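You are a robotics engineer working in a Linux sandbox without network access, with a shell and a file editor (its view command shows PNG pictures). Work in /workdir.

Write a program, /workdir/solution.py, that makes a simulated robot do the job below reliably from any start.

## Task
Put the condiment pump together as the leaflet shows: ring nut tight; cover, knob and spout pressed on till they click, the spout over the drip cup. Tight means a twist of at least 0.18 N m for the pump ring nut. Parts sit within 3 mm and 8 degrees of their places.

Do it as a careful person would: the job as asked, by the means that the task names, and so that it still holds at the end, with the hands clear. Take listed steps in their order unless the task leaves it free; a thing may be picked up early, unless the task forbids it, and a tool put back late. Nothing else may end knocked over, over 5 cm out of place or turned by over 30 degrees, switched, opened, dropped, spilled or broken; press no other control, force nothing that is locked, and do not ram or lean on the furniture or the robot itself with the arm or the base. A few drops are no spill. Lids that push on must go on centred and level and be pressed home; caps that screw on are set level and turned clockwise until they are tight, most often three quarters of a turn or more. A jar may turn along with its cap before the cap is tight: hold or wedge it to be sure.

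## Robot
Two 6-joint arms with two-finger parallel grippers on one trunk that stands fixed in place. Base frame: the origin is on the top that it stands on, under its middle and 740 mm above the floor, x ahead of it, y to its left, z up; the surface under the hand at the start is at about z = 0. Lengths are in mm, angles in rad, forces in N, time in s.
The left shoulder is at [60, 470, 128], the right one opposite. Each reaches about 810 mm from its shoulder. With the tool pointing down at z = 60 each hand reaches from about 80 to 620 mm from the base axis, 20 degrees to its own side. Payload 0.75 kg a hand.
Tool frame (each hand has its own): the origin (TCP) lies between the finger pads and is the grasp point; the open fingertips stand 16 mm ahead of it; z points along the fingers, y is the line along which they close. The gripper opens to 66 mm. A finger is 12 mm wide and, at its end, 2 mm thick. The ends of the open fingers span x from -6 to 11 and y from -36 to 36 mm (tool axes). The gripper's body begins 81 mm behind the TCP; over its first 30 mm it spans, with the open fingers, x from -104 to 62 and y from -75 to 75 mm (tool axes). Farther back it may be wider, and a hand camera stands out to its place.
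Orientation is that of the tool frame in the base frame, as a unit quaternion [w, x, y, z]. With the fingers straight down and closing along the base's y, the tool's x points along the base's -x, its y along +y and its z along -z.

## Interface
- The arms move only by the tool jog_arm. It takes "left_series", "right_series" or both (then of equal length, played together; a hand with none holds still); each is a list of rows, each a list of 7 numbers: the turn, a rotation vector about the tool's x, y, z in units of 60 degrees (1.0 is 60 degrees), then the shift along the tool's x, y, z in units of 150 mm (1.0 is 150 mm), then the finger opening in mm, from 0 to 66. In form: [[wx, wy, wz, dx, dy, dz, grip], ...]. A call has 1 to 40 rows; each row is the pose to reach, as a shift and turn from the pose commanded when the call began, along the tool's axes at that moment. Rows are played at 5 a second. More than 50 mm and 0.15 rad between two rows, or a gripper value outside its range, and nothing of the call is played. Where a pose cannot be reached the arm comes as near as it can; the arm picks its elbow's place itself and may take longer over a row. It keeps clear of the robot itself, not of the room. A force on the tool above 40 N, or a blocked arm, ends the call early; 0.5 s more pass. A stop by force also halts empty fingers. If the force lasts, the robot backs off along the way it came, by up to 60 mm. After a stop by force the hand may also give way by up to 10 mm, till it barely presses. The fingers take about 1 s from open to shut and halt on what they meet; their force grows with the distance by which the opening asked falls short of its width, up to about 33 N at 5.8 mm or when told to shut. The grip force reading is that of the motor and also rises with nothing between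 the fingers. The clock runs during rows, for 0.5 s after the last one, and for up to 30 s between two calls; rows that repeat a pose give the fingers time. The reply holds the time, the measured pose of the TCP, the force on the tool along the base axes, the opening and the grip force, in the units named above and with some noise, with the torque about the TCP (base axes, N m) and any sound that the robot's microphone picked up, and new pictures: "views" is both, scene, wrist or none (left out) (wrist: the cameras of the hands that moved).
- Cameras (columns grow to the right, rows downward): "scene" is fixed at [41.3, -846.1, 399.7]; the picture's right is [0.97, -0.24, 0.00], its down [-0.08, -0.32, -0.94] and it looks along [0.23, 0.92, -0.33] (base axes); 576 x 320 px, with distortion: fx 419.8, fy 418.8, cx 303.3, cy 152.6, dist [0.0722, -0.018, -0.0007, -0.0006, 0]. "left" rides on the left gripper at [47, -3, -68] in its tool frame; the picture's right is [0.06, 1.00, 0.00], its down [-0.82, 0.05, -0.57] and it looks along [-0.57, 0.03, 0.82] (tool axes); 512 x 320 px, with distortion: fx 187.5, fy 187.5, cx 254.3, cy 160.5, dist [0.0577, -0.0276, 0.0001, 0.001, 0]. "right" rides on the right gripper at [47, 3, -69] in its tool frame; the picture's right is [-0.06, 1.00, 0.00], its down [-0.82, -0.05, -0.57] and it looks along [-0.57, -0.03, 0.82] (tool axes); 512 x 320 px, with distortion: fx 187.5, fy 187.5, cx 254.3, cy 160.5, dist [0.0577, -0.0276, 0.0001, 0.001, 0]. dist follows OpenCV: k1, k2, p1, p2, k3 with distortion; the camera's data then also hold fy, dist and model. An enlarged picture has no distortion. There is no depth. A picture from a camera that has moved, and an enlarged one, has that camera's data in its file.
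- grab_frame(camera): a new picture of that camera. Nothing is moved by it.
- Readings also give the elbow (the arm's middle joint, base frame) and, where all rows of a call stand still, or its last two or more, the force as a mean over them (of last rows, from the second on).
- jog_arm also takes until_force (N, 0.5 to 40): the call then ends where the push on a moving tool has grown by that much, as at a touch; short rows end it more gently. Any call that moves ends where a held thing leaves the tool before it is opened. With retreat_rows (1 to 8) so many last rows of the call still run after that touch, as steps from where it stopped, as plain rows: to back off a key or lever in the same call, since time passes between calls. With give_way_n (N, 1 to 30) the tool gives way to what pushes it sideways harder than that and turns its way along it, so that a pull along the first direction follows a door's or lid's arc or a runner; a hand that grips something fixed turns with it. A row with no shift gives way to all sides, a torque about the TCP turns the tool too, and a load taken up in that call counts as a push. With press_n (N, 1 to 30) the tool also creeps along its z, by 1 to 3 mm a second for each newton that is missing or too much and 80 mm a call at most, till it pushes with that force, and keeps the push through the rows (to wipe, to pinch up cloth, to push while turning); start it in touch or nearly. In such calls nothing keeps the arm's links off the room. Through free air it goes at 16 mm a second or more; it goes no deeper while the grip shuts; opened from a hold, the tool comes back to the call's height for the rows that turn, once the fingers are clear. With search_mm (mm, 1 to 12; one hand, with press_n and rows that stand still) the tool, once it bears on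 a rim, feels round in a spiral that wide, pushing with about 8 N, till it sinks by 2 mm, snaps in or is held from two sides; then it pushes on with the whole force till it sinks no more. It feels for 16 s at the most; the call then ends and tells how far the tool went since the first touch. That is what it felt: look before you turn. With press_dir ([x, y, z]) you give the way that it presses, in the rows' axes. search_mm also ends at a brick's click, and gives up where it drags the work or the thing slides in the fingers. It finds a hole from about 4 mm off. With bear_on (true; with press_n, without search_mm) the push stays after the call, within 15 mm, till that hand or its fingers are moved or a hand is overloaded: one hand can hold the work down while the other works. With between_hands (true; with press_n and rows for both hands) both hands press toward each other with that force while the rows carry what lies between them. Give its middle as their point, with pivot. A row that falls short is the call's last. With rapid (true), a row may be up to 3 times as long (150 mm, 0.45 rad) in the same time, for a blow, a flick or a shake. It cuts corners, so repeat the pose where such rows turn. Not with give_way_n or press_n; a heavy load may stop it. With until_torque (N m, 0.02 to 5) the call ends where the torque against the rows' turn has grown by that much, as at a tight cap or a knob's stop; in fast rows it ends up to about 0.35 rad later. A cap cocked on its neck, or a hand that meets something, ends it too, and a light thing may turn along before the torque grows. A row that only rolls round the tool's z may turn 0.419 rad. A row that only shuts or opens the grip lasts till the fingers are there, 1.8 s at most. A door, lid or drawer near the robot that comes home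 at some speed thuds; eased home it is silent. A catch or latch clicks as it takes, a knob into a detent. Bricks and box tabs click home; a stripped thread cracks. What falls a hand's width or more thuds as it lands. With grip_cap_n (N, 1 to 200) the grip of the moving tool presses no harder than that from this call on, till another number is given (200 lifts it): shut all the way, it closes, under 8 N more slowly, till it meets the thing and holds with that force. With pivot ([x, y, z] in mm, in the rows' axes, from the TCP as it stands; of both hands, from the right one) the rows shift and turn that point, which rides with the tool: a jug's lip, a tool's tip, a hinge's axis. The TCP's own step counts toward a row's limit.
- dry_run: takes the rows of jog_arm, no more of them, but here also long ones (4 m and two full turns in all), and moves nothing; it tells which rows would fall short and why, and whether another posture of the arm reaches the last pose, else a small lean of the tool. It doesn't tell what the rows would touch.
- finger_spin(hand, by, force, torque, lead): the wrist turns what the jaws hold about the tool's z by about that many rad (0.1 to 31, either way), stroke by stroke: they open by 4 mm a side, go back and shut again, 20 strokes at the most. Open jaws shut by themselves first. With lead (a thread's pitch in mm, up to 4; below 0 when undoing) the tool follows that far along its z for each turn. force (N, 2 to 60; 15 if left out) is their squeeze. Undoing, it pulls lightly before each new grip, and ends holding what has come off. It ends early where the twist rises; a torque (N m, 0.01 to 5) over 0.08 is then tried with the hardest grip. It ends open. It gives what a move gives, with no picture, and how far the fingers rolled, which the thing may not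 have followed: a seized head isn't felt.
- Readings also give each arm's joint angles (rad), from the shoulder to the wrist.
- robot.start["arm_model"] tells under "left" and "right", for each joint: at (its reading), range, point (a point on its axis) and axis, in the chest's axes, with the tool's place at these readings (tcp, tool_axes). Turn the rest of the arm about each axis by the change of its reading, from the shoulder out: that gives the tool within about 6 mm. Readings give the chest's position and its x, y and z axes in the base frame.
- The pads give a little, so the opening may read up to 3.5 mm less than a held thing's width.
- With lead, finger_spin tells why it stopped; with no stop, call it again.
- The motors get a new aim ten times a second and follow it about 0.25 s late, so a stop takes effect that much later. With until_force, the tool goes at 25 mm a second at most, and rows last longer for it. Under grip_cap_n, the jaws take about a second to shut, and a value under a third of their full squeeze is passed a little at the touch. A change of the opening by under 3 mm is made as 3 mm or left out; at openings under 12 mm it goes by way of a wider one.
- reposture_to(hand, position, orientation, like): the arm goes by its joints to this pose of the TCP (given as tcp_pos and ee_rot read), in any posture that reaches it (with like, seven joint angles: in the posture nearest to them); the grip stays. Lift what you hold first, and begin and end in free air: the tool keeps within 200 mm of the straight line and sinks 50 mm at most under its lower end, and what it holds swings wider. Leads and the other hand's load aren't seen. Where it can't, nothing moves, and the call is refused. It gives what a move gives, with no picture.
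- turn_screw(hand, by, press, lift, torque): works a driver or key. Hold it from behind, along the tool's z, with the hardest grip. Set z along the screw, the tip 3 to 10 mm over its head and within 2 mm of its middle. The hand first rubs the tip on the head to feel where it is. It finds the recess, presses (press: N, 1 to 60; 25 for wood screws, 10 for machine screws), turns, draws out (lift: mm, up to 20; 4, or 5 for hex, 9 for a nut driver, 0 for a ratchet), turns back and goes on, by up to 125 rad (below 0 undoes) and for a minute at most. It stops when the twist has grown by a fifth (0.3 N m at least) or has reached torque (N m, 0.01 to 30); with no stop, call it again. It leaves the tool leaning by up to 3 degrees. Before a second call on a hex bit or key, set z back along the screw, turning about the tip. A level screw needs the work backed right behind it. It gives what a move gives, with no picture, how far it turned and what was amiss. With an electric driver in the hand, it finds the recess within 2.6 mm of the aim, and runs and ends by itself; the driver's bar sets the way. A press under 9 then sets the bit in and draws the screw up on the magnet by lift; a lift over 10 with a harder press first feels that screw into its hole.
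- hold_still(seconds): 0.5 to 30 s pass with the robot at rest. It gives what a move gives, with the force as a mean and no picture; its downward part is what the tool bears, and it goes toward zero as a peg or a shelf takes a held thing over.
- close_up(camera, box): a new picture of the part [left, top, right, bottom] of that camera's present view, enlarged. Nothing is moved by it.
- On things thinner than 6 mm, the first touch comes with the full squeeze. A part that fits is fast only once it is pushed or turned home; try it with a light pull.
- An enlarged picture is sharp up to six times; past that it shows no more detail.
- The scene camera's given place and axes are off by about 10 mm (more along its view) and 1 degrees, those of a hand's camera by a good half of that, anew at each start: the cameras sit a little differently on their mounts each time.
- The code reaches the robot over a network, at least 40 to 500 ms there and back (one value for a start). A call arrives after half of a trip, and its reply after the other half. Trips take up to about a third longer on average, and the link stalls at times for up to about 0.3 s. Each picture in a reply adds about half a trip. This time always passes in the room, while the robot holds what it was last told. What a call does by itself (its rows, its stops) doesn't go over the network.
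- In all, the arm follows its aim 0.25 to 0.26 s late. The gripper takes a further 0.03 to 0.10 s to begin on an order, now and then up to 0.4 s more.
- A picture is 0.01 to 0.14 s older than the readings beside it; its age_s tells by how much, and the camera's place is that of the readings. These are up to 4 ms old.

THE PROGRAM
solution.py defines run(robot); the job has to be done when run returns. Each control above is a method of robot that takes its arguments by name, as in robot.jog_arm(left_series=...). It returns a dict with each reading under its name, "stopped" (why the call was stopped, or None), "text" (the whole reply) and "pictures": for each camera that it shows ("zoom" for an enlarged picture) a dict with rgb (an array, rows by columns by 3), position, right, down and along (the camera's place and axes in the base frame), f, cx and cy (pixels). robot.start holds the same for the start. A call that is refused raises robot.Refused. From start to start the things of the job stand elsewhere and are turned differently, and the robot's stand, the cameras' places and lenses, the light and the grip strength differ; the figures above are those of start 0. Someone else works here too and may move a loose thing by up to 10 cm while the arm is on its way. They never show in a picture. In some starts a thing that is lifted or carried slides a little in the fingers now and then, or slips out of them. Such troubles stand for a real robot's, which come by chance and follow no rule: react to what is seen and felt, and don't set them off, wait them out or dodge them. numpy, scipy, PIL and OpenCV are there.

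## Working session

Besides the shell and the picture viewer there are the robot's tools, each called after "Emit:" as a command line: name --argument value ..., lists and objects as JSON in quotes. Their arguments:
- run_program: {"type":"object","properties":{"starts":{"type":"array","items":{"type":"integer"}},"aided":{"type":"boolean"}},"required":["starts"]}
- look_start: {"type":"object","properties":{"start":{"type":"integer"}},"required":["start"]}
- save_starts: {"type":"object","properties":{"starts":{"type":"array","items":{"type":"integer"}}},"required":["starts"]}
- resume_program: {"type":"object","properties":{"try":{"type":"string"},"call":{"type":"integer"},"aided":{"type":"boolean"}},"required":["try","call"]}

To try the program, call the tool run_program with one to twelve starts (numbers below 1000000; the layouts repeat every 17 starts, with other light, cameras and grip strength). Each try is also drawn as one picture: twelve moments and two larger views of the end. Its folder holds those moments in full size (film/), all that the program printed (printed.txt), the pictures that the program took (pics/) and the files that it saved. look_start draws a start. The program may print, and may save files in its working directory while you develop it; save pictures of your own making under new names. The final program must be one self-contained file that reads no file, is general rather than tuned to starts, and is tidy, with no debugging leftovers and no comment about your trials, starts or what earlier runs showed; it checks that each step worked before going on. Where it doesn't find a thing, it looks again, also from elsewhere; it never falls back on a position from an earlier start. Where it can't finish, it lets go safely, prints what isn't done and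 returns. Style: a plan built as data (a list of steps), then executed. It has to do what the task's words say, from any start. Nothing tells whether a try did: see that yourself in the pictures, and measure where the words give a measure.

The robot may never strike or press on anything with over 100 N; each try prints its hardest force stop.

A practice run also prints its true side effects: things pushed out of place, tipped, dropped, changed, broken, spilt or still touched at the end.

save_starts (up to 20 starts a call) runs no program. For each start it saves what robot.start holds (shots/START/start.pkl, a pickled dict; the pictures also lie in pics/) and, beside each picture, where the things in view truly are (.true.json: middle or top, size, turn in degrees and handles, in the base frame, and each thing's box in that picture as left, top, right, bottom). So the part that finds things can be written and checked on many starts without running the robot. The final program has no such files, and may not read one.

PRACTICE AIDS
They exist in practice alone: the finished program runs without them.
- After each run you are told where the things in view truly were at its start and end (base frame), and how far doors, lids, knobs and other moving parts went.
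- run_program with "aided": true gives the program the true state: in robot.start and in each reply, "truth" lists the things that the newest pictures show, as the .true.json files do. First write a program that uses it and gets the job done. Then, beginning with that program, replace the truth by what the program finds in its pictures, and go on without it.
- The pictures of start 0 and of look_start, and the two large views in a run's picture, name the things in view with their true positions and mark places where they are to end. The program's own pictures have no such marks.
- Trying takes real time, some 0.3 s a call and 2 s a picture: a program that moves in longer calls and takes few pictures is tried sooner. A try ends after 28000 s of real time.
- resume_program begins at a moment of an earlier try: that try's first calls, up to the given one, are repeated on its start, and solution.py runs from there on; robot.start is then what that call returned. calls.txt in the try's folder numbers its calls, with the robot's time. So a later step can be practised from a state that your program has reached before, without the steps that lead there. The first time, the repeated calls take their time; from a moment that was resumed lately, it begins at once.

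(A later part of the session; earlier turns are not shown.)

```bash
cd /workdir; cat src/p1*.py src/p2*.py
```

```text
"""Assemble the condiment pump with two arms.

The hand cameras match outline models of the parts to the edges in their pictures. One Kalman
filter turns these matches into the places of the parts and the errors of the arms. PLAN, at the
end of the file, lists the leaflet's steps; each is carried out, checked and, if need be, repeated.

Lengths are in mm and angles in rad. A pose is a 4 x 4 matrix, a twist is a shift and a turn.
"""
from contextlib import suppress
from dataclasses import dataclass, replace
from functools import cache, cached_property, partial
from itertools import islice, product

import cv2
import numpy as np
from numpy.linalg import inv, norm
from scipy.spatial import ConvexHull, cKDTree
from scipy.spatial.transform import Rotation

DEG = np.pi / 180
X, Y, Z = np.eye(3)
EXACT = np.zeros((6, 6))
NO_POINTS = np.zeros((0, 3))


class Trouble(Exception):
    """A step did not go as it should."""


class FellShort(Trouble):
    """The robot did not take an arm all the way, to keep it clear of itself."""


# ---------------------------------------------------------------- geometry

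def pose(shift=(0, 0, 0), turn=(0, 0, 0)):
    result = np.eye(4)
    result[:3, :3] = cv2.Rodrigues(np.asarray(turn, float))[0]
    result[:3, 3] = shift
    return result


def turned(axis, angle):
    return pose(turn=axis * angle)


def twisted(twist):
    return pose(twist[:3], twist[3:])


def twist_of(frame):
    return np.r_[frame[:3, 3], Rotation.from_matrix(frame[:3, :3]).as_rotvec()]


def moved(frame, points):
    return np.asarray(points) @ frame[:3, :3].T + frame[:3, 3]


def raised(frame, height):
    return pose(Z * height) @ frame


def backed(tool, distance):
    return tool @ pose(-Z * distance)


def unit(vectors):
    return vectors / np.maximum(norm(vectors, axis=-1, keepdims=True), 1e-9)


def wrapped(angle):
    return (angle + np.pi) % (2 * np.pi) - np.pi


def heading(vector):
    return np.arctan2(vector[1], vector[0])


def angle_between(a, b):
    return np.arccos(np.clip(unit(a) @ unit(b), -1, 1))


def adjoint(frame):
    """Matrix that takes a twist in the frame's own axes to the outer axes."""
    rotation = frame[:3, :3]
    result = np.kron(np.eye(2), rotation)
    result[:3, 3:] = np.cross(frame[:3, 3], rotation.T).T
    return result


def spread(shift, height, tilt, yaw):
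    """Covariance of a pose, from its standard deviations in mm and degrees."""
    return np.diag(np.square([shift, shift, height, tilt * DEG, tilt * DEG, yaw * DEG]))


def steps_along(start, end, step, least=2, most=40):
    count = int(np.clip(norm(np.subtract(end, start)) / step, least, most))
    return start + (np.arange(count)[:, None] + 0.5) / count * np.subtract(end, start)


def circle(radius, height, count):
    angles = np.linspace(0, 2 * np.pi, count, endpoint=False)
    ring = np.c_[np.cos(angles), np.sin(angles), np.zeros(count)]
    return ring * radius + Z * height, np.cross(Z, ring)


def stacked(pairs):
    pairs = list(pairs) + [(NO_POINTS, NO_POINTS)]
    return tuple(np.vstack(column) for column in zip(*pairs))


# ---------------------------------------------------------------- solids

class Solid:
    """A piece of a thing: its edges as seen from an eye, its inside and its surface points."""

    def edges(self, eye, step):
        raise NotImplementedError

    def inside(self, points):
        return np.zeros(points.shape[:-1], bool)

    def surface(self):
        return stacked(self.edges(eye * 1000, 4) for eye in (X, Y, Z))[0]


class Lathe(Solid):
    """A turned piece, given by its profile of (radius, height); blunt corners show no edge."""
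    GRID = 8

    def __init__(self, profile, at=(0, 0), blunt=()):
        self.profile = np.array(profile, float)
        self.at = np.r_[at, 0.0]
        self.blunt = blunt
        cells = np.round(self.profile * self.GRID + (0, 4)).astype(np.int32)
        filled = cv2.fillPoly(np.zeros(cells.max(0)[::-1] + 4, np.uint8), [cells], 1)
        self.filled = cv2.erode(filled, np.ones((5, 5), np.uint8)) > 0

    def inside(self, points):
        local = (points - self.at) * self.GRID
        rows = np.clip(local[..., 2] + 4.5, 0, self.filled.shape[0] - 1)
        columns = np.minimum(np.hypot(local[..., 0], local[..., 1]) + 0.5, self.filled.shape[1] - 1)
        return self.filled[rows.astype(int), columns.astype(int)]

    def edges(self, eye, step):
        eye = eye - self.at
        found = [circle(r, z, int(np.clip(2 * np.pi * r / step, 10, 110)))
                 for i, (r, z) in enumerate(self.profile) if r > 0 and i not in self.blunt]
        for (r0, z0), (r1, z1) in zip(self.profile, self.profile[1:]):
            if z1 - z0 < 3 or r0 == 0:
                continue
            cosine = (r0 + (r1 - r0) * (eye[2] - z0) / (z1 - z0)) / max(norm(eye[:2]), 1e-6)
            for side in (1, -1) if abs(cosine) < 0.95 else ():
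                angle = heading(eye) + side * np.arccos(cosine)
                out = np.array([np.cos(angle), np.sin(angle), 0])
                found.append(line(r0 * out + z0 * Z, r1 * out + z1 * Z, step))
        points, tangents = stacked(found)
        return points + self.at, tangents

    def surface(self):
        rings = np.vstack([self.profile] + [steps_along(a, b, 5, 0) for a, b in zip(self.profile, self.profile[1:])])
        return np.vstack([circle(r, z, int(1.5 * r) + 1)[0] for r, z in rings]) + self.at


def line(start, end, step):
    points = steps_along(start, end, step)
    return points, np.tile(unit(np.subtract(end, start)), (len(points), 1))


class Lines(Solid):
    def __init__(self, segments):
        self.segments = np.array(segments, float)

    def edges(self, eye, step):
        return stacked(line(start, end, step) for start, end in self.segments)


class Plate(Lines):
    """A flat rectangle with round corners, or only the rim of one."""
    CORNER = 15

    def __init__(self, size, heights, at=(0, 0), rim=np.inf):
        self.half, self.top, self.rim = np.array(size) / 2, heights[-1], rim
        self.at = np.r_[at, 0.0]
        (x, y), corner = self.half, self.CORNER
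        sides = [[(corner - x, y), (x - corner, y)], [(x, corner - y), (x, y - corner)]]
        super().__init__([[np.r_[np.multiply(end, sign), z] + self.at for end in side]
                          for side in sides for sign in (1, -1) for z in heights])

    def inside(self, points):
        local = points - self.at
        depth = self.CORNER - norm(np.maximum(np.abs(local[..., :2]) - self.half + self.CORNER, 0), axis=-1)
        return (depth > 0.3) & (depth < self.rim) & (local[..., 2] < self.top - 0.2) & (local[..., 2] > -1)

    def surface(self):
        x, y = np.meshgrid(*[np.r_[np.arange(-half, 0, 3), np.arange(half, 0, -3)] for half in self.half])
        points = np.c_[x.ravel(), y.ravel(), np.full(x.size, self.top + 1)]
        return points[(self.half - np.abs(points[:, :2])).min(1) < self.rim] + self.at


class Arch(Solid):
    """A pipe that rises, runs along x and points down again."""

    def __init__(self, radius, start, top, reach, end, bend):
        self.radius, self.low, self.bend = radius, max(start, end), bend
        self.corner = np.array([reach / 2 - bend, top - bend])
        angles = np.linspace(0, np.pi / 2, 8)
        rising = [(bend - bend * np.cos(a), 0, top - bend + bend * np.sin(a)) for a in angles]
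        self.path = np.array([(0, 0, start)] + rising + [(reach - x, 0, z) for x, _, z in rising[::-1]]
                             + [(reach, 0, end)])
        self.run = np.r_[0, np.cumsum(norm(np.diff(self.path, axis=0), axis=1))]

    def inside(self, points):
        u = np.abs(points[..., 0] - self.path[-1, 0] / 2) - self.corner[0]
        v = points[..., 2] - self.corner[1]
        off = np.hypot(np.maximum(u, 0), np.maximum(v, 0)) + np.minimum(np.maximum(u, v), 0) - self.bend
        return (np.hypot(off, points[..., 1]) < self.radius - 0.3) & (points[..., 2] > self.low + 0.2)

    def edges(self, eye, step):
        along = np.linspace(0, self.run[-1], int(np.clip(self.run[-1] / step, 12, 120)))
        middle = np.column_stack([np.interp(along, self.run, column) for column in self.path.T])
        tangents = unit(np.gradient(middle, axis=0))
        across = unit(np.cross(tangents, eye - middle)) * self.radius
        mouth, round_mouth = circle(self.radius, 0, int(np.clip(30 / step, 8, 30)))
        return stacked([(middle + across, tangents), (middle - across, tangents), (mouth + self.path[-1], round_mouth)])


class Sphere(Solid):
    def __init__(self, radius):
        self.radius = radius

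    def edges(self, eye, step):
        sight = eye - Z * self.radius
        sine = self.radius / norm(sight)
        points, tangents = circle(self.radius * np.sqrt(1 - sine ** 2), self.radius * sine, 40)
        facing = Rotation.align_vectors(unit(sight), Z)[0]
        return facing.apply(points) + Z * self.radius, facing.apply(tangents)


class Block:
    """A convex piece of the hand."""

    def __init__(self, corners):
        self.corners = np.array(corners, float)
        self.planes = np.unique(ConvexHull(self.corners).equations.round(4), axis=0)

    def distance(self, points):
        return (points @ self.planes[:, :3].T + self.planes[:, 3]).max(-1)

    def hides(self, eye, points, margin):
        start = self.planes[:, :3] @ eye + self.planes[:, 3] - margin
        slope = (points - eye) @ self.planes[:, :3].T + 1e-9
        crossing = -start / slope
        enter = np.where(slope < 0, crossing, 0).max(1, initial=0)
        return enter < np.where(slope > 0, crossing, 1).min(1, initial=1)


def box(xs, ys, zs):
    return [(x, y, z) for x in xs for y in ys for z in zs]


# ---------------------------------------------------------------- the hand and the things

WIDE_OPEN = 66.0
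FINGER = (box((-2, 9), (0, 2), (16,)) + box((-21, 19), (1, 24), (-35,))
          + box((-32, 21), (1, 25), (-50,)) + box((-30, 12), (1, 25), (-81,)))
FINGERS = {side: Block(np.multiply(FINGER, (1, side, 1))) for side in (1, -1)}
FINGER_EDGES = np.array([[(8.3, 2.2, 14.5), (14.1, 14.8, -14.6)], [(7.2, 0, 15.4), (-0.3, -0.1, 15.1)],
                         [(-1.9, 0, 14.3), (-12.4, 2.9, -14.8)]])
PALM = [Block(box((-40, 18), (-79, 79), (-119, -77))), Block(box((0, 66), (-22, 22), (-112, -75))),
        Block(box((-108, -20), (-38, 38), (-144, -77))), Block(box((-56, 26), (-50, 50), (-230, -110)))]


def hand_blocks(gap):
    """The hand's pieces, each with its shift in the tool's axes."""
    return [(block, Y * side * gap / 2) for side, block in FINGERS.items()] + [(block, 0 * Y) for block in PALM]


@cache
def hand_surface(gap=WIDE_OPEN, step=25):
    return np.vstack([steps_along(a, b, step, 1) + shift for block, shift in hand_blocks(gap)
                      for i, a in enumerate(block.corners[-8:]) for b in block.corners[:i + 1]])


def clearance(tool, gap, points):
    """Distance from a hand to the nearest of some points, up to 40 mm."""
    local = moved(inv(tool), points)
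    return min(block.distance(local - shift).min(initial=40) for block, shift in hand_blocks(gap))


def peg(radius, top, at):
    return Lathe([(0, TRAY_FLOOR), (radius, TRAY_FLOOR), (radius, top), (0, top)], at)


def ring(inner, outer, foot, top, at=(0, 0)):
    return Lathe([(inner, foot), (outer, foot), (outer, top), (inner, top)], at)


TRAY_FLOOR = 4
TRAY = Plate((329.5, 278.5), (1.5, 10.5), rim=4)
JAR_FLOOR, COVER_TOP = 12, 12.2
JAR_BASE = Plate((200, 130), (2.3, 11), (35, 0))
CUP_RING = (99.8, 0)
NIPPLE = (44, 0)

SOLIDS = {
    "blue tray": [TRAY, ring(15.7, 19.4, TRAY_FLOOR, 30, (55, 55)), ring(3.6, 7.4, TRAY_FLOOR, 18.2, (-100, 60)),
                  peg(6.4, 20.2, (-30, 60))],
    "green tray": [TRAY, ring(12.1, 15, TRAY_FLOOR, 16, (55, 74.7)), peg(4, 16, (45, -85))],
    "jar": [Lathe([(0, 12), (55, 12), (55, 112), (52.2, 112), (52.2, 14), (0, 14)], blunt=(4,)),
            ring(22.5, 25.5, JAR_FLOOR, 18, CUP_RING), JAR_BASE],
    "cover": [Lathe([(49, 0), (51.5, 0), (51.5, 8), (58, 8), (58, 12.2), (18.9, 12.2), (18.9, 32.2), (15.8, 32.2),
                     (15.3, 30), (15.3, 8), (49, 8)], blunt=(8,)),
              Lathe([(0, 12), (5, 12.2), (5, 23.5), (3.8, 24.4), (0, 24.4)], NIPPLE)],
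    "barrel": [Lathe([(0, 0), (13.5, 0), (14.4, 1), (14.4, 105), (18.5, 105), (18.5, 115), (12.1, 115),
                      (11, 112), (11, 5), (0, 5)], blunt=(1, 7, 8))],
    "ball": [Sphere(7)],
    "spring": [ring(8.05, 9.65, 1.5, 54.2)],
    "plunger": [Lathe([(0, 0), (10.25, 0), (10.25, 24), (9, 25), (6, 25), (6, 78.5), (4, 79), (4, 88.7),
                       (3.2, 90), (0, 90)], blunt=(3, 6, 7))],
    "nut": [Lathe([(20, 0), (25.25, 0), (25.25, 25), (6.55, 25), (6.55, 21), (20, 21)], blunt=(4, 5))],
    "collar": [Lathe([(6.7, 0), (12.5, 0), (12.5, 16), (7.5, 16), (6.7, 14.5)], blunt=(4,))],
    "knob": [Lathe([(0, 0), (11, 0), (11, 12.5), (19.9, 12.5), (19.9, 23.6), (18, 26), (0, 27)], blunt=(5,))],
    "cup": [Lathe([(0, 0), (19.5, 0), (20.4, 1), (20.5, 30), (17.4, 30), (17.4, 3), (0, 3)], blunt=(1,))],
    "spout": [Lathe([(6.3, 0), (9.35, 0), (9.35, 27.5), (7.5, 29.3), (4.6, 29.3)]), Arch(4.6, 29.3, 52.7, 55.7, 30.5, 11.7)],
}


# ---------------------------------------------------------------- pictures

def sample(image, pixels):
    pixels = pixels.astype(np.float32)
    return cv2.remap(image, pixels[..., 0], pixels[..., 1], cv2.INTER_LINEAR)


def camera_pose(data):
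    result = pose(data["position"])
    result[:3, :3] = Rotation.from_matrix(np.c_[data["right"], data["down"], data["along"]]).as_matrix()
    return result


def colour_cast(data):
    """The colour in which a camera shows grey, which most of a wide view is."""
    colours = data["rgb"].reshape(-1, 3).astype(np.float32)
    colours = colours[(colours.max(1) > 15) & (colours.max(1) < 245)]
    return np.median(colours / colours.mean(1, keepdims=True), axis=0)


class Picture:
    """A picture with its lens, and the edges in it."""
    DIRECTIONS = 8

    def __init__(self, data, cast):
        self.rgb = data["rgb"] / cast
        self.size = np.array(self.rgb.shape[1::-1])
        self.focal = np.array([data["f"], data.get("fy", data["f"])])
        self.middle = np.array([data["cx"], data["cy"]])
        self.distortion = data.get("dist")
        self.maps = {}

    def project(self, points):
        """Pixels of points that are given in the camera's axes."""
        flat = points[..., :2] / np.maximum(points[..., 2:], 1)
        if self.distortion is not None:
            k1, k2, p1, p2, _ = self.distortion
            square = np.minimum((flat ** 2).sum(-1, keepdims=True), 2.8)
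            mixed = 2 * flat @ (p2, p1)
            flat = flat * (1 + k1 * square + k2 * square ** 2 + mixed[..., None]) + square * (p2, p1)
        return flat * self.focal + self.middle

    def shows(self, points, border=3):
        pixels = self.project(points)
        return (points[..., 2] > 15) & ((pixels > border) & (pixels < self.size - 1 - border)).all(-1)

    def normals(self, points, tangents):
        pixels = self.project(points)
        return pixels, unit(self.project(points + 0.05 * tangents) - pixels)[..., ::-1] * (-1, 1)

    @cached_property
    def smooth(self):
        return cv2.GaussianBlur(self.rgb.astype(np.float32), (0, 0), 1.0)

    @cached_property
    def gradients(self):
        return [cv2.Sobel(self.smooth, -1, *order, scale=1 / 8) for order in ((1, 0), (0, 1))]

    @cached_property
    def faint(self):
        """Edge strength that just stands out from the grain."""
        return max(2.0, 2.2 * float(np.quantile(norm(self.gradients[0][::3, ::3], axis=-1), 0.4)))

    @staticmethod
    def strength(dx, dy, nx, ny):
        across, along = dx * nx + dy * ny, dy * nx - dx * ny
        size = [np.sqrt(np.einsum("...i,...i", part, part)) for part in (across, along)]
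        return np.maximum(size[0] - 0.6 * size[1], 0)

    def nearest_edges(self, pixels, normals, gate):
        """For each pixel the offset of the likeliest edge along its normal, and a weight up to 1."""
        reach = int(2.5 * gate) + 3
        offsets = np.arange(-reach, reach + 1)
        places = pixels[:, None] + offsets[:, None] * normals[:, None]
        profile = self.strength(*[sample(g, places) for g in self.gradients], *normals.T[:, :, None, None])
        before, peak, after = profile[:, :-2], profile[:, 1:-1], profile[:, 2:]
        exact = offsets[1:-1] + np.clip((before - after) / np.minimum(before - 2 * peak + after, -1e-6) / 2, -1, 1)
        weight = ((peak >= before) & (peak > after)) * peak ** 2 / (peak ** 2 + self.faint ** 2)
        weight = weight * np.exp(-0.5 * (exact / gate) ** 2)
        best = np.arange(len(pixels)), weight.argmax(1)
        return exact[best], weight[best]

    def edge_map(self, slack):
        """For each direction, how surely such an edge runs within slack pixels of each pixel."""
        if slack not in self.maps:
            if slack == 0:
                angles = np.arange(self.DIRECTIONS) * np.pi / self.DIRECTIONS
                layers = [self.strength(*self.gradients, float(np.cos(a)), float(np.sin(a))) ** 2 for a in angles]
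                layers = [layer / (layer + (2 * self.faint) ** 2) for layer in layers]
            else:
                disc = cv2.getStructuringElement(cv2.MORPH_ELLIPSE, (2 * (slack // 2) + 1,) * 2)
                layers = [cv2.GaussianBlur(cv2.dilate(layer, disc), (0, 0), 0.5 * slack) for layer in self.edge_map(0)]
            self.maps[slack] = np.array(layers, np.float32)
        return self.maps[slack]

    def support(self, points, tangents, slack):
        """Mean edge support of outlines (one in each row of points) with the given tangents."""
        normals = self.normals(points[len(points) // 2], tangents)[1]
        layer = np.round(np.arctan2(normals[:, 1], normals[:, 0]) * self.DIRECTIONS / np.pi).astype(int)
        pixels = self.project(points) + 0.5
        within = np.clip(pixels, 0, self.size - 1)
        cells = within.astype(int)
        values = self.edge_map(slack)[layer % self.DIRECTIONS, cells[..., 1], cells[..., 0]]
        return np.where((pixels == within).all(-1), values, 0.1).mean(-1)


# ---------------------------------------------------------------- matching an outline

RAY = np.r_[np.arange(0.8, 8, 0.9), np.arange(8, 150, 2.5)]


def unhidden(solids, eye, points):
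    rays = points[:, None] + RAY[:, None] * unit(eye - points)[:, None]
    return ~np.any([solid.inside(rays).any(1) for solid in solids], axis=0)


def outline(solids, eye, step):
    """Points and tangents of the edges of a thing that an eye sees, all in the thing's axes."""
    points, tangents = stacked(solid.edges(eye, step) for solid in solids)
    seen = unhidden(solids, eye, points)
    return points[seen], tangents[seen]


@dataclass
class Match:
    """A thing's pose as a picture shows it: a twist from the expected pose, and what backs it."""
    twist: np.ndarray
    information: np.ndarray
    pull: np.ndarray
    quality: float
    merit: float


def edge_slopes(picture, view, points, tangents):
    """Pixels and normals of an outline, and how far a twist of the thing shifts each edge point."""
    seen = moved(view, points)
    pixels, normals = picture.normals(seen, tangents @ view[:3, :3].T)
    depth = np.maximum(seen[:, 2:], 1)
    slope = np.c_[normals, -(normals * seen[:, :2] / depth).sum(1)] * picture.focal[0] / depth @ view[:3, :3]
    return pixels, normals, np.c_[slope, np.cross(points, slope)]


def refine(picture, view, points, tangents, covariance, twist, gates):
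    """Pull an outline onto the nearest edges, within ever narrower gates."""
    stiffness = inv(covariance)
    for gate in gates:
        pixels, normals, slopes = edge_slopes(picture, view @ twisted(twist), points, tangents)
        offsets, weights = picture.nearest_edges(pixels, normals, gate)
        information = slopes.T @ (slopes * weights[:, None]) / gate ** 2
        pull = slopes.T @ (weights * offsets) / gate ** 2
        step = np.linalg.solve(information + stiffness, pull - stiffness @ twist)
        pull = pull + information @ twist
        twist = twist_of(twisted(twist) @ twisted(step))
    quality = weights.mean()
    return Match(twist, information, pull, quality, quality - 0.004 * twist @ stiffness @ twist)


def likely_twists(picture, view, points, tangents, covariance, width):
    """The few best places of an outline that may lie width pixels off, by a random search."""
    random = np.random.default_rng(0)
    few = slice(None, None, len(points) // 90 + 1)
    points, tangents = points[few], tangents[few] @ view[:3, :3].T
    root = np.linalg.cholesky(covariance)
    best, scale, count = np.zeros((1, 6)), 1.3, 2500
    while True:
        draws = np.vstack([best, best[random.integers(len(best), size=count)] + scale * random.normal(size=(count, 6))])
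        draws[len(draws) // 2] = best[0]
        twists = draws @ root.T
        placed = points @ Rotation.from_rotvec(twists[:, 3:]).as_matrix().transpose(0, 2, 1) + twists[:, None, :3]
        slack = int(2 ** np.clip(np.round(np.log2(width * scale / 4)), 0, 4))
        merit = picture.support(moved(view, placed), tangents, slack) - 0.003 * (draws ** 2).sum(1)
        best = draws[np.argsort(-merit)[:40]]
        scale, count = scale * 0.45, 1200
        if width * scale < 2:
            return best[[0, 2, 6, 15, 35]] @ root.T


def match(picture, view, visible, covariance):
    """Find a thing near its expected pose view; visible gives its outline for a pose."""
    points, tangents = visible(view)
    if len(points) < 12:
        return None
    slopes = edge_slopes(picture, view, points, tangents)[2]
    width = np.sqrt(((slopes @ covariance) * slopes).sum(1).mean())
    starts = [np.zeros(6)]
    if width > 2:
        starts += list(likely_twists(picture, view, points, tangents, covariance, width))
    narrowings = [(3, 2, 1.5, 1.2), (6, 5, 4, 3, 2, 1.5, 1.2)][:1 + (width > 4)]
    best = max((refine(picture, view, points, tangents, covariance, *trial) for trial in product(starts, narrowings)),
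               key=lambda found: found.merit)
    points, tangents = visible(view @ twisted(best.twist))
    if len(points) < 12:
        return None
    return refine(picture, view, points, tangents, covariance, best.twist, (1.5, 1.2, 1.2, 1.2))
```

```bash
cd /workdir; cat src/p3*.py
```

```text
# ---------------------------------------------------------------- what is known, and how well

class Belief:
    """A Kalman filter over the small errors of all frames, six numbers to a slot."""
    SIZE = 6 * 26

    def __init__(self):
        self.covariance = np.zeros((self.SIZE, self.SIZE))
        self.frames = []
        self.slots = iter([slice(i, i + 6) for i in range(0, self.SIZE, 6)])

    def reset(self, slot, covariance, kept=0.0):
        """Forget what is known of a slot, but for the share that is kept."""
        self.covariance[slot] *= kept
        self.covariance[:, slot] *= kept
        self.covariance[slot, slot] += (1 - kept ** 2) * covariance

    def update(self, slopes, information, pull):
        shared = self.covariance @ slopes.T
        gain = shared @ inv(np.eye(6) + information @ slopes @ shared)
        covariance = self.covariance - gain @ information @ shared.T
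        self.covariance = (covariance + covariance.T) / 2
        for frame in self.frames:
            frame.correct(gain @ pull)


class Frame:
    """An uncertain pose, which rides on its parent frame or stands in the room."""

    def __init__(self, belief, parent=None, local=np.eye(4), covariance=EXACT):
        self.belief, self.slot = belief, next(belief.slots)
        belief.frames.append(self)
        self.put(parent, local, covariance)

    def put(self, parent, local, covariance):
        self.parent, self.local = parent, local
        self.belief.reset(self.slot, covariance)

    def loosen(self, covariance):
        self.belief.covariance[self.slot, self.slot] += covariance

    def correct(self, error):
        self.local = self.local @ twisted(error[self.slot])

    @property
    def pose(self):
        return self.parent.pose @ self.local if self.parent else self.local

    @property
    def slopes(self):
        """How each error of the belief shifts and turns this frame, in the room's axes."""
        result = self.parent.slopes if self.parent else np.zeros((6, Belief.SIZE))
        result[:, self.slot] += adjoint(self.pose)
        return result

    def slopes_from(self, other):
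        return adjoint(inv(self.pose)) @ (self.slopes - (other.slopes if other else 0))

    def doubt(self, other):
        """Covariance of this frame's pose relative to another, in its own axes."""
        slopes = self.slopes_from(other)
        return slopes @ self.belief.covariance @ slopes.T

    def observe(self, other, slope, change, deviation):
        """Learn that slope times this frame's error, relative to another frame, is about change."""
        weight = slope / deviation ** 2
        self.belief.update(self.slopes_from(other), np.outer(weight, slope), weight * change)

    def attach(self, parent, axes=np.eye(4)):
        """Ride on another parent from now on, if need be with other axes on the same body."""
        change = np.eye(Belief.SIZE)
        change[self.slot] = adjoint(inv(axes)) @ self.slopes_from(parent)
        self.belief.covariance = change @ self.belief.covariance @ change.T
        self.parent, self.local = parent, inv(parent.pose) @ self.pose @ axes


# ---------------------------------------------------------------- the arms

LINKS = ((Z, 0), (Y, 305.85), (Y, 300.02), (X, 0), (Y, 0), (X, 199.8))
LIMITS = np.array([(-2.9, 2.9), (-3.0, -0.22), (0.3, 2.8), (-2.95, 2.95), (0.3, 2.12), (-2.95, 2.95)])
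INWARD = 1.32
STIFFNESS = np.array([78, 250, 280, 56, 100, 12]) * 1000
PLAY = np.array([3, 3, 6, 2.5, 2.5, 2.2]) / 1000
PLAY_BY_LOAD = np.array([0, 1, 0, 0, 0, 0]) / 1000
DROOP = np.array([0, 1.9, 2.4, 0, 0, 0]) / 1000
SCATTER = np.array([1.8, 2, 3, 2.5, 3, 2.5]) / 1000
DOWN = turned(Y, np.pi)
FULL_SQUEEZE = 200
CATCH_SOUNDS = {"snap": 1, "click": 1, "pop": -1}


def link_poses(joints):
    """Poses of the six joints and of the tool, from the shoulder."""
    frame, frames = np.eye(4), []
    for (axis, length), angle in zip(LINKS, joints):
        frames.append(frame @ turned(axis, angle))
        frame = frames[-1] @ pose(X * length)
    return frames + [frame @ turned(Y, np.pi / 2)]


def joint_twists(joints):
    frames = np.array(link_poses(joints)[:6])
    axes = np.einsum("ijk,ik->ij", frames[:, :3, :3], [axis for axis, _ in LINKS])
    return np.c_[np.cross(frames[:, :3, 3], axes), axes].T


def weight_torques(joints):
    """Torques (N m) of the arm's own weight."""
    _, shoulder, elbow, wrist, _, _, tool = link_poses(joints)
    middles = [(shoulder + elbow)[:3, 3] / 2, (elbow + wrist)[:3, 3] / 2, moved(tool, (-10, 0, -110))]
    wrenches = np.c_[np.tile(-Z, (3, 1)), np.cross(middles, -Z)] * 0.0085
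    return (wrenches @ joint_twists(joints) * (np.arange(6) <= np.c_[[1, 2, 5]])).sum(0)


def own_room(joints):
    """Room from a hand to the foot or upper part of its own arm, and from its wrist to the first joint's axis."""
    links = link_poses(joints)
    hand, elbow = moved(links[-1], hand_surface()[::2]), links[2][:3, 3]
    from_foot = np.hypot(np.maximum(np.hypot(hand[:, 0], hand[:, 1]) - 93, 0), np.maximum(hand[:, 2] + 71, 0))
    from_arm = norm(hand - np.clip(hand @ elbow / (elbow @ elbow), 0, 1)[:, None] * elbow, axis=1)
    return min(from_foot.min() - 24, from_arm.min() - 50, moved(inv(links[0]), links[3][:3, 3])[0] - 50)


def solve_joints(tool):
    """Joint angles for a tool pose that is given from the shoulder, elbow up."""
    upper, fore, hand = (length for _, length in LINKS if length)
    wrist = tool[:3, 3] - hand * tool[:3, 2]
    elbow = np.arccos(np.clip((wrist @ wrist - upper ** 2 - fore ** 2) / (2 * upper * fore), -1, 1))
    shoulder = -np.arctan2(wrist[2], norm(wrist[:2])) - np.arctan2(fore * np.sin(elbow), upper + fore * np.cos(elbow))
    rest = turned(Y, -shoulder - elbow) @ turned(Z, -heading(wrist)) @ tool @ turned(Y, -np.pi / 2)
    return np.array([heading(wrist), shoulder, elbow, np.arctan2(rest[1, 0], -rest[2, 0]),
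                     np.arccos(np.clip(rest[0, 0], -1, 1)), np.arctan2(rest[0, 1], rest[0, 2])])


class Linkage(Frame):
    """The end of an arm whose joints are off their readings, partly by a sag under its weight."""

    def __init__(self, belief, shoulder):
        self.slot, self.sag_slot = next(belief.slots), next(belief.slots)
        self.belief, self.parent = belief, shoulder
        self.offsets, self.sag = np.zeros(6), np.zeros(6)
        belief.frames.append(self)
        belief.reset(self.slot, np.diag(np.square([1.6, 0.8, 1.3, 2.2, 1.6, 1.8]) * DEG ** 2))
        belief.reset(self.sag_slot, np.diag(np.square([0.01, 0.06, 0.3, 0.5, 0.5, 0.5]) * DEG ** 2))
        self.set_joints(np.zeros(6))

    def set_joints(self, joints):
        self.joints, self.load = joints, weight_torques(joints)
        self.correct(np.zeros(Belief.SIZE))

    def correct(self, error):
        self.offsets = self.offsets + error[self.slot]
        self.sag = self.sag + error[self.sag_slot]
        self.true_joints = self.joints + self.offsets + self.sag * self.load
        self.local = link_poses(self.true_joints)[-1]

    @property
    def slopes(self):
        result = self.parent.slopes
        twists = adjoint(self.parent.pose) @ joint_twists(self.true_joints)
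        result[:, self.slot] += twists
        result[:, self.sag_slot] += twists * self.load
        return result


class Friction:
    """How far each joint's command leads its reading: by a bias, and by a play while it moves."""

    def __init__(self):
        self.estimates = np.tile([0.0, 1.0], (6, 1))
        self.covariances = np.tile(np.diag([0, 0.25]) ** 2, (6, 1, 1))

    def forget_bias(self):
        self.estimates[:, 0] = 0
        self.covariances[:, 0, 0] += 0.006 ** 2

    @staticmethod
    def slopes(joints, sides):
        return np.c_[np.ones(6), sides * (PLAY + PLAY_BY_LOAD * weight_torques(joints))]

    def lead(self, joints, sides=0):
        """The leads at a posture; sides tells which way each joint moves, if at all."""
        return (self.slopes(joints, sides) * self.estimates).sum(1)

    def learn(self, joints, sides, lead, travel):
        self.covariances += np.diag([3e-4 + 0.01 * travel, 0.01]) ** 2
        slopes = self.slopes(joints, sides)
        shared = np.einsum("jab,jb->ja", self.covariances, slopes)
        gain = shared / ((slopes * shared).sum(1) + SCATTER ** 2)[:, None] * (sides != 0)[:, None]
        self.estimates += gain * np.clip(lead - self.lead(joints, sides), -0.02, 0.02)[:, None]
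        self.covariances -= gain[:, :, None] * shared[:, None]


class Arm:
    """One arm with its hand and camera."""
    SLOP = spread(0.5, 0.5, 0.1, 0.1)

    def __init__(self, robot, belief, side, catches):
        self.robot, self.side, start = robot, side, robot.start
        self.origin = pose(np.add(start["arm_model"][side]["point"][1], start["chest position"]))
        self.shoulder = Frame(belief, None, self.origin, spread(1, 1, 0.05, 0.05))
        self.linkage = Linkage(belief, self.shoulder)
        self.tool = Frame(belief, self.linkage, covariance=self.SLOP)
        self.mount = inv(self.reading(start)) @ camera_pose(start["pictures"][side])
        self.camera = Frame(belief, self.tool, self.mount, spread(4.5, 4.5, 0.5, 0.5))
        self.cast = colour_cast(start["pictures"][side])
        self.lens = Picture(start["pictures"][side], self.cast)
        self.friction = Friction()
        self.limits = LIMITS.copy()
        self.limits[0] = np.sort(np.array([-INWARD, LIMITS[0, 1]]) * np.sign(self.origin[1, 3]))
        self.other, self.held, self.hold, self.catches = None, None, None, catches
        self.opening, self.squeeze = WIDE_OPEN, FULL_SQUEEZE
        self.read(start)
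        self.restart()

    def restart(self):
        """Take it that the robot's command is the measured pose, as at the start and after a stop."""
        self.commanded, self.wrench = self.joints + DROOP * self.linkage.load, np.zeros(6)
        self.friction.forget_bias()

    @property
    def joints(self):
        return self.linkage.joints

    def reading(self, reply):
        result = pose(reply[self.side + "_tcp_pos"])
        result[:3, :3] = Rotation.from_quat(np.roll(reply[self.side + "_ee_rot"], -1)).as_matrix()
        return result

    def feel(self, reading):
        """Take in the tool's pose as the motors read it; even an arm at rest creeps."""
        joints = solve_joints(inv(self.origin) @ reading)
        kept = 0.985 * np.exp(-norm(joints - self.joints) / 0.5)
        self.linkage.set_joints(joints)
        self.tool.local = twisted(kept * twist_of(self.tool.local))
        self.tool.belief.reset(self.tool.slot, self.SLOP, kept)

    def read(self, reply):
        self.feel(self.reading(reply))
        self.gap, self.reply = reply[self.side + "_finger_gap"], reply

    def picture(self, data):
        self.feel(camera_pose(data) @ inv(self.mount))
        return Picture(data, self.cast)

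    def joints_for(self, tool):
        """The readings at which the tool truly has this pose, or None where it is out of reach."""
        joints = solve_joints(inv(self.shoulder.pose) @ tool @ inv(self.tool.local))
        if (joints < LIMITS[:, 0] - 0.1).any() or (joints > LIMITS[:, 1] + 0.1).any() or joints[2] < 0.2:
            return None
        joints = joints - self.linkage.offsets
        joints = joints - self.linkage.sag * weight_torques(joints)
        return joints if self.slack(joints) > 0 and own_room(joints) > -25 else None

    def slack(self, joints):
        """How far the nearest joint is from an end of its range."""
        return np.minimum(joints - self.limits[:, 0], self.limits[:, 1] - joints).min()

    def tool_at(self, joints):
        true_joints = joints + self.linkage.offsets + self.linkage.sag * weight_torques(joints)
        return self.shoulder.pose @ link_poses(true_joints)[-1] @ self.tool.local

    def lead(self, joints, sides=0):
        """How far the command must lead a posture to overcome friction and put on the wrench."""
        return self.friction.lead(joints, sides) + self.wrench @ joint_twists(joints) / STIFFNESS

    def series(self, commands):
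        """Joint commands as the argument of a call that plays them."""
        start, *poses = [link_poses(joints - DROOP * weight_torques(joints))[-1] for joints in [self.commanded, *commands]]
        twists = [twist_of(inv(start) @ later) for later in poses]
        return {self.side + "_series": [[*(twist[3:] / (60 * DEG)).tolist(), *(twist[:3] / 150).tolist(), self.opening]
                                        for twist in twists]}

    def may_reach(self, tool):
        """Whether the robot lets the hand come to a pose, with a little to spare; near its foot it is asked."""
        if own_room(self.joints_for(tool)) > 15:
            return True
        nearer = pose(3 * unit((self.origin - tool)[:3, 3] * (1, 1, 0))) @ tool
        postures = [self.joints_for(each) for each in (backed(nearer, 45), nearer, raised(nearer, 40))]
        if any(joints is None for joints in postures):
            return False
        above = np.r_[postures[0][0], -1.4, 1.6, postures[0][3:]]
        path = [*steps_along(self.joints, above, 0.3, 6), above, *postures]
        return "short" not in self.robot.dry_run(**self.series(path))["text"]

    def command(self, commands):
        """Play joint commands, one to a row."""
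        for first in range(0, len(commands), 22):
            batch = commands[first:first + 22]
            try:
                reply = self.robot.jog_arm(**self.series(batch), grip_cap_n=self.squeeze)
            except self.robot.Refused as refusal:
                raise Trouble(f"the robot refused a move: {refusal}") from refusal
            self.commanded = batch[-1]
            self.read(reply)
            self.other.read(reply)
            for line in reply["text"].splitlines():
                for sound, change in CATCH_SOUNDS.items() if "heard" in line else ():
                    self.catches += [change] * line.count(sound)
            if reply["stopped"]:
                self.restart()
                raise Trouble(f"the {self.side} arm was stopped: {reply['stopped']}")
            if "out of reach" in reply["text"]:
                self.restart()
                raise FellShort(f"the {self.side} arm fell short")

    def follow(self, path, speed=30, free=True):
        """Lead the joints through the postures of a path, at so many mm a row.

        Each joint's play is taken up before it is to move, and let out at the end so that it rests.
        """
        if path[-1] is None:
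            raise Trouble(f"the {self.side} hand can't reach its aim")
        path = [joints for joints in path if joints is not None]
        commands, sides, start = [self.commanded], np.zeros(6), self.joints
        for here, goal in zip([start, *path], path):
            sides = np.where(np.abs(goal - here) > 6e-4, np.sign(goal - here), sides)
            if here is start:
                commands += eased(commands[-1], here + self.lead(here, 0.8 * sides), 20)
            commands += eased(commands[-1], goal + self.lead(goal, sides), speed)
        self.command(commands[1:] + commands[-1:] * 2 + [path[-1] + self.lead(path[-1])])
        if free:
            self.friction.learn(self.joints, sides, commands[-1] - self.joints, norm(self.joints - start))

    def line(self, tool, speed=10, free=True):
        """Move the tool straight to a pose."""
        start = self.tool.pose
        twist = twist_of(inv(start) @ tool)
        count = int(norm(twist[:3]) / 20 + norm(twist[3:]) / 0.15) + 1
        self.follow([self.joints_for(start @ twisted(twist * (i + 1) / count)) for i in range(count)], speed, free)

    def push(self, force, point, tool=None):
        """Bear on what the hand touches with a force at a point, in the room's axes, from this pose or a given one."""
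        self.wrench = np.r_[force, np.cross(point - self.origin[:3, 3], force)]
        base = None if tool is None else self.joints_for(tool)
        base = self.joints if base is None else base
        goal = base + self.lead(base, np.clip(self.wrench @ joint_twists(base) / 500, -0.25, 0.25))
        self.command(eased(self.commanded, goal, 6) + [goal] * 3)

    def relax(self):
        self.push(0 * Z, 0 * Z)

    def grip(self, opening, squeeze=FULL_SQUEEZE):
        self.opening, self.squeeze = float(np.clip(opening, 0, WIDE_OPEN)), squeeze
        self.command([self.commanded] * 3)


def eased(start, goal, speed):
    """Joint commands from start to goal, gentle at both ends if there are many."""
    ends = link_poses(start)[-1], link_poses(goal)[-1]
    length = max(norm(ends[1][:3, 3] - ends[0][:3, 3]), np.abs(goal - start) @ (330, 330, 330, 220, 220, 220) * 0.8)
    count = int(length / speed) + 1
    shares = np.arange(1, count + 1) / count
    if count > 3:
        shares = np.cumsum(np.r_[0.3, 0.7, np.ones(count - 2), 0.7, 0.3]) / count
    return [start + share * (goal - start) for share in shares]
```

```bash
cd /workdir; cat src/p4*.py
```

```text
# ---------------------------------------------------------------- the bench: things, room to move, looking

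class Thing(Frame):
    def __init__(self, belief, name, solids):
        super().__init__(belief)
        self.name, self.solids, self.found = name, solids, False
        self.surface = np.vstack([solid.surface() for solid in solids])
        self.middle = (self.surface.max(0) + self.surface.min(0)) / 2
        self.radius = norm(self.surface - self.middle, axis=1).max()

    @property
    def cloud(self):
        return moved(self.pose, self.surface)

    @property
    def centre(self):
        return moved(self.pose, self.middle)

    @property
    def carrier(self):
        """The lowest of the things that this one is mounted on."""
        return self.parent.carrier if isinstance(self.parent, Thing) else self

    def hides(self, eye, points):
        """Which of the points this thing hides from an eye, all in the room's axes."""
        sight, offset = unit(eye - points), self.centre - points
        depth = (sight * offset).sum(1)
        near = (norm(offset, axis=1) ** 2 - depth ** 2 < self.radius ** 2) & (depth > -self.radius)
        hidden = np.zeros(len(points), bool)
        if near.any():
            hidden[near] = ~unhidden(self.solids, *(moved(inv(self.pose), part) for part in (eye, points[near])))
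        return hidden


POLE = np.vstack([circle(75 if height < 100 else 50, height, 24)[0] for height in range(0, 700, 15)])
ARM_FOOT = np.vstack([circle(105 if height < 30 else 70, height, 36)[0] for height in range(0, 140, 12)])
LEAFLET = np.array([(0.33 * z, y, z) for y in range(-230, 231, 10) for z in range(0, 281, 10)])
UNKNOWN_HEIGHT = 130
GOOD_MATCH, SURE_MATCH = 0.4, 0.62
FINEST = spread(0.1, 0.1, 0.12, 0.15)


def outward(arm, point):
    return heading(point[:2] - arm.origin[:2, 3])


class Bench:
    """The arms and the things, with the room that they leave.

    The list of catches has a 1 for each that was heard to click home and a -1 for each that popped open.
    """

    def __init__(self, robot):
        self.robot, self.belief = robot, Belief()
        self.catches, self.catches_due = [], 0
        self.arms = [Arm(robot, self.belief, side, self.catches) for side in ("left", "right")]
        self.things = {name: Thing(self.belief, name, solids) for name, solids in SOLIDS.items()}
        self.trays = [self.things["blue tray"], self.things["green tray"]]
        self.arms[0].other, self.arms[1].other = self.arms[::-1]
        self.surveyed, self.tried, self.random = False, [], np.random.default_rng(0)

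    @property
    def known(self):
        return [thing for thing in self.things.values() if thing.found and thing.carrier.found]

    def floor(self, points):
        """Height of what lies under each point: the table, a tray, the jar's base or the cover on the jar."""
        height = np.zeros(len(points))
        jar, cover = self.things["jar"], self.things["cover"]
        for thing, plate, level in (*[(tray, TRAY, TRAY_FLOOR) for tray in self.trays], (jar, JAR_BASE, JAR_FLOOR)):
            if thing.found:
                height[(np.abs(moved(inv(thing.pose), points) - plate.at)[:, :2] < plate.half).all(1)] = level
        if jar.found and cover.parent is jar:
            height[norm(points[:, :2] - cover.pose[:2, 3], axis=1) < 55] = cover.pose[2, 3] + COVER_TOP
        return height

    @property
    def far_edge(self):
        return max(tray.pose[0, 3] for tray in self.trays) + TRAY.half[0] + 3

    def fixtures(self):
        """Points on the camera pole, the arms' feet and the leaflet, which stands behind the trays."""
        clouds = [POLE] + [ARM_FOOT + arm.origin[:3, 3] * (1, 1, 0) for arm in self.arms]
        if all(tray.found for tray in self.trays):
            clouds.append(LEAFLET + (self.far_edge, np.mean([tray.pose[1, 3] for tray in self.trays]), 0))
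        return np.vstack(clouds)

    def obstacles(self, *leaving_out):
        return np.vstack([self.fixtures()] + [thing.cloud for thing in self.known if thing not in leaving_out])

    @staticmethod
    def arm_cloud(arm, joints):
        elbow, wrist = (moved(arm.shoulder.pose, link[:3, 3]) for link in link_poses(joints)[2:4])
        forearm = steps_along(elbow, wrist, 25)[:, None] + 35 * np.vstack([np.eye(3), -np.eye(3)])
        return np.vstack([moved(arm.tool_at(joints), hand_surface()), forearm.reshape(-1, 3)])

    def hand_room(self, tool, gap, obstacles):
        """Distance from the hand at this pose to the nearest obstacle or the floor."""
        corners = moved(tool, np.vstack([block.corners + shift for block, shift in hand_blocks(gap)]))
        room = (corners[:, 2] - (self.floor(corners) if self.surveyed else UNKNOWN_HEIGHT)).min()
        near = obstacles[((obstacles > corners.min(0) - 40) & (obstacles < corners.max(0) + 40)).all(1)]
        return min(room, clearance(tool, gap, near))

    def overhead(self, arm, joints):
        """The posture over another at which the hand and its load pass above all things, or nearly."""
        tool = arm.tool_at(joints)
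        lowest = moved(tool, np.vstack([hand_surface()] + [moved(thing.local, thing.surface) for thing in [arm.held] if thing]))
        tops = [thing.cloud[:, 2].max() for thing in self.known if thing is not arm.held]
        for rise in np.arange(max(tops + [UNKNOWN_HEIGHT]) + 20 - lowest[:, 2].min(), 0, -20):
            higher = arm.joints_for(raised(tool, rise))
            if higher is not None and np.abs(higher - joints).max() < 1.2:
                return higher
        return joints

    def route(self, arm, goal, caution=0):
        """Postures that lead an arm, and what it holds, to a goal with room to spare."""
        other = arm.other
        obstacles = np.vstack([self.obstacles(arm.held), self.arm_cloud(other, other.joints)])
        tree = cKDTree(obstacles)

        def room(joints):
            tool = arm.tool_at(joints)
            result = min(self.hand_room(tool, arm.gap, obstacles), own_room(joints) + 10 - 15 * caution)
            if arm.held:
                cloud = moved(tool @ arm.held.local, arm.held.surface[::3])
                result = min(result, cloud[:, 2].min() - TRAY_FLOOR, tree.query(cloud, distance_upper_bound=40)[0].min())
            return result

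        def clear(path, wanted):
            postures = np.vstack([steps_along(a, b, 0.04, 1, 200) for a, b in zip(path, path[1:])])
            from_ends = [norm(postures - end, axis=1) for end in (path[0], path[-1])]
            needed = np.minimum(np.minimum(*[spare - 3 + 60 * away for spare, away in zip(at_ends, from_ends)]), wanted)
            return all(room(postures[i]) > needed[i] for i in random.permutation(len(postures)))

        random = np.random.default_rng(caution)
        overheads = [self.overhead(arm, joints) for joints in (arm.joints, goal)]
        at_ends = room(arm.joints), room(goal)
        for attempt in range(500):
            boldness = min(attempt / 30 + caution / 2, 1.5)
            vias = [end + boldness * random.normal((0, -0.3, 0.15, 0, 0.1, 0), (0.15, 0.15, 0.2, 0.1, 0.2, 0.1))
                    for end in overheads]
            path = [arm.joints, *np.clip(vias, *(arm.limits + (0.1, -0.1)).T), goal]
            if clear(path, np.clip(32 - attempt / 14, 9, 25)):
                return path[1:]
        raise Trouble(f"no free way for the {arm.side} arm")

    def travel(self, arm, goal):
        if goal is None:
            raise Trouble(f"the {arm.side} hand can't reach its aim")
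        other = arm.other
        if not other.held and cKDTree(self.arm_cloud(arm, goal)).query(self.arm_cloud(other, other.joints))[0].min() < 20:
            self.park(other)
        for caution in range(3):
            try:
                return arm.follow(self.route(arm, goal, caution))
            except FellShort:
                if np.abs(arm.joints - goal).max() < 0.12:
                    return
        raise Trouble(f"the {arm.side} arm does not get through")

    def vantage(self, arm, target, azimuth, elevation, distance, obstacles=None, rises=range(-2, 5)):
        """A posture from which the camera sees a point, as nearly as may be in the given way."""
        other = arm.other
        obstacles = np.vstack([self.obstacles(arm.held), self.arm_cloud(other, other.joints) if obstacles is None
                               else obstacles])
        changes = product(range(-12, 13), rises, range(-1, 5))
        for turn, rise, back in sorted(changes, key=lambda change: norm(np.multiply(change, (0.7, 1, 1)))):
            sight = pose(target, Z * (azimuth + turn * 15 * DEG)) @ DOWN @ turned(Y, elevation + (rise * 8 - 90) * DEG)
            tool = sight @ pose(-Z * distance * 1.15 ** back, Y * 20 * DEG) @ pose(-arm.camera.local[:3, 3])
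            joints = arm.joints_for(tool)
            if joints is None or arm.slack(joints) < 0.06:
                continue
            if min(self.hand_room(tool, WIDE_OPEN, obstacles), own_room(joints) + 10) > 30:
                return joints
        raise Trouble(f"no place for the {arm.side} camera")

    def visit(self, arm, point, turn=0, elevation=58, distance=290):
        self.travel(arm, self.vantage(arm, point, outward(arm, point) + turn * DEG, elevation * DEG, distance))
        if not arm.held and arm.opening < WIDE_OPEN:
            arm.grip(WIDE_OPEN)

    def park(self, arm):
        self.visit(arm, np.array([320, 0.65 * arm.origin[1, 3], 0]), 0, 70, 380)

    def photograph(self, arm, points=None, margin=12):
        """A picture from a hand's camera, enlarged round the points if some are given."""
        if points is None:
            return arm.picture(self.robot.grab_frame(camera=arm.side)["pictures"][arm.side])
        lens, seen = arm.lens, moved(inv(arm.camera.pose), points)
        seen = seen[lens.shows(seen, 0)]
        if not len(seen):
            return self.photograph(arm)
        pixels, scale = lens.project(seen), lens.focal[0] / np.median(seen[:, 2])
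        share = ((np.ptp(pixels, axis=0) + 2 * margin * scale) / lens.size).max()
        half = lens.size / 2 * np.clip(max(share, 0.17 * scale), 1 / 6, 0.99)
        middle = np.clip((pixels.max(0) + pixels.min(0)) / 2, half, lens.size - half)
        frame = np.round(np.r_[middle - half, middle + half]).astype(int).tolist()
        return arm.picture(self.robot.close_up(camera=arm.side, box=frame)["pictures"]["zoom"])

    def in_sight(self, arm, points, leaving_out=None):
        """Which points neither a hand nor a known thing hides from an arm's camera."""
        eye = arm.camera.pose[:3, 3]
        hidden = [thing.hides(eye, points) for thing in self.things.values()
                  if thing.found and thing is not leaving_out and (thing.carrier.found or thing.carrier is leaving_out)]
        for hand in self.arms:
            local_eye, local = (moved(inv(hand.tool.pose), part) for part in (eye, points))
            blocks = hand_blocks(hand.gap)[:2 if hand is arm else None]
            hidden += [block.hides(local_eye - shift, local - shift, 1.0) for block, shift in blocks]
        return ~np.any(hidden, axis=0)

    def visible_outline(self, arm, picture, thing, view):
        step = 5 * norm(moved(view, thing.middle)) / picture.focal[0]
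        points, tangents = outline(thing.solids, inv(view)[:3, 3], step)
        shown = picture.shows(moved(view, points))
        shown[shown] = self.in_sight(arm, moved(arm.camera.pose @ view, points[shown]), thing)
        return points[shown], tangents[shown]

    def compare(self, arm, picture, thing, outline_of=None):
        """Match a thing in a picture near where it is believed to be."""
        return match(picture, inv(arm.camera.pose) @ thing.pose,
                     outline_of or partial(self.visible_outline, arm, picture, thing),
                     thing.doubt(arm.camera) + spread(0.2, 0.2, 0.1, 0.1))

    def accept(self, arm, thing, found, floor):
        """Let a match move the belief; no picture counts as finer than a floor."""
        damping = inv(np.eye(6) + found.information @ floor)
        self.belief.update(thing.slopes_from(arm.camera), damping @ found.information, damping @ found.pull)

    def register(self, arm, picture, thing, coarseness=1):
        """Whether a picture shows a thing about where it is believed to be; None if it is hidden."""
        found = self.compare(arm, picture, thing)
        if found is None:
            return None
        if found.quality < GOOD_MATCH:
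            return False
        sight = np.r_[moved(inv(thing.pose), arm.camera.pose[:3, 3]) - thing.middle, 0, 0, 0]
        size_error = (0.5 if thing.name == "ball" else 0.04) / thing.radius
        self.accept(arm, thing, found, FINEST * coarseness ** 2 + np.outer(sight, sight) * size_error ** 2)
        return True

    def calibrate_fingers(self, arm):
        """Find the camera's place on its hand from the edges of the fingers."""
        lines = Lines([edge * (1, side, 1) + Y * side * arm.gap / 2 for edge in FINGER_EDGES for side in (1, -1)])
        points, tangents = lines.edges(None, 1)
        picture = self.photograph(arm, moved(arm.tool.pose, points), 8)
        found = self.compare(arm, picture, arm.tool, lambda view: (points, tangents))
        if found.quality > 0.6:
            self.accept(arm, arm.tool, found, FINEST * 3 ** 2)
```

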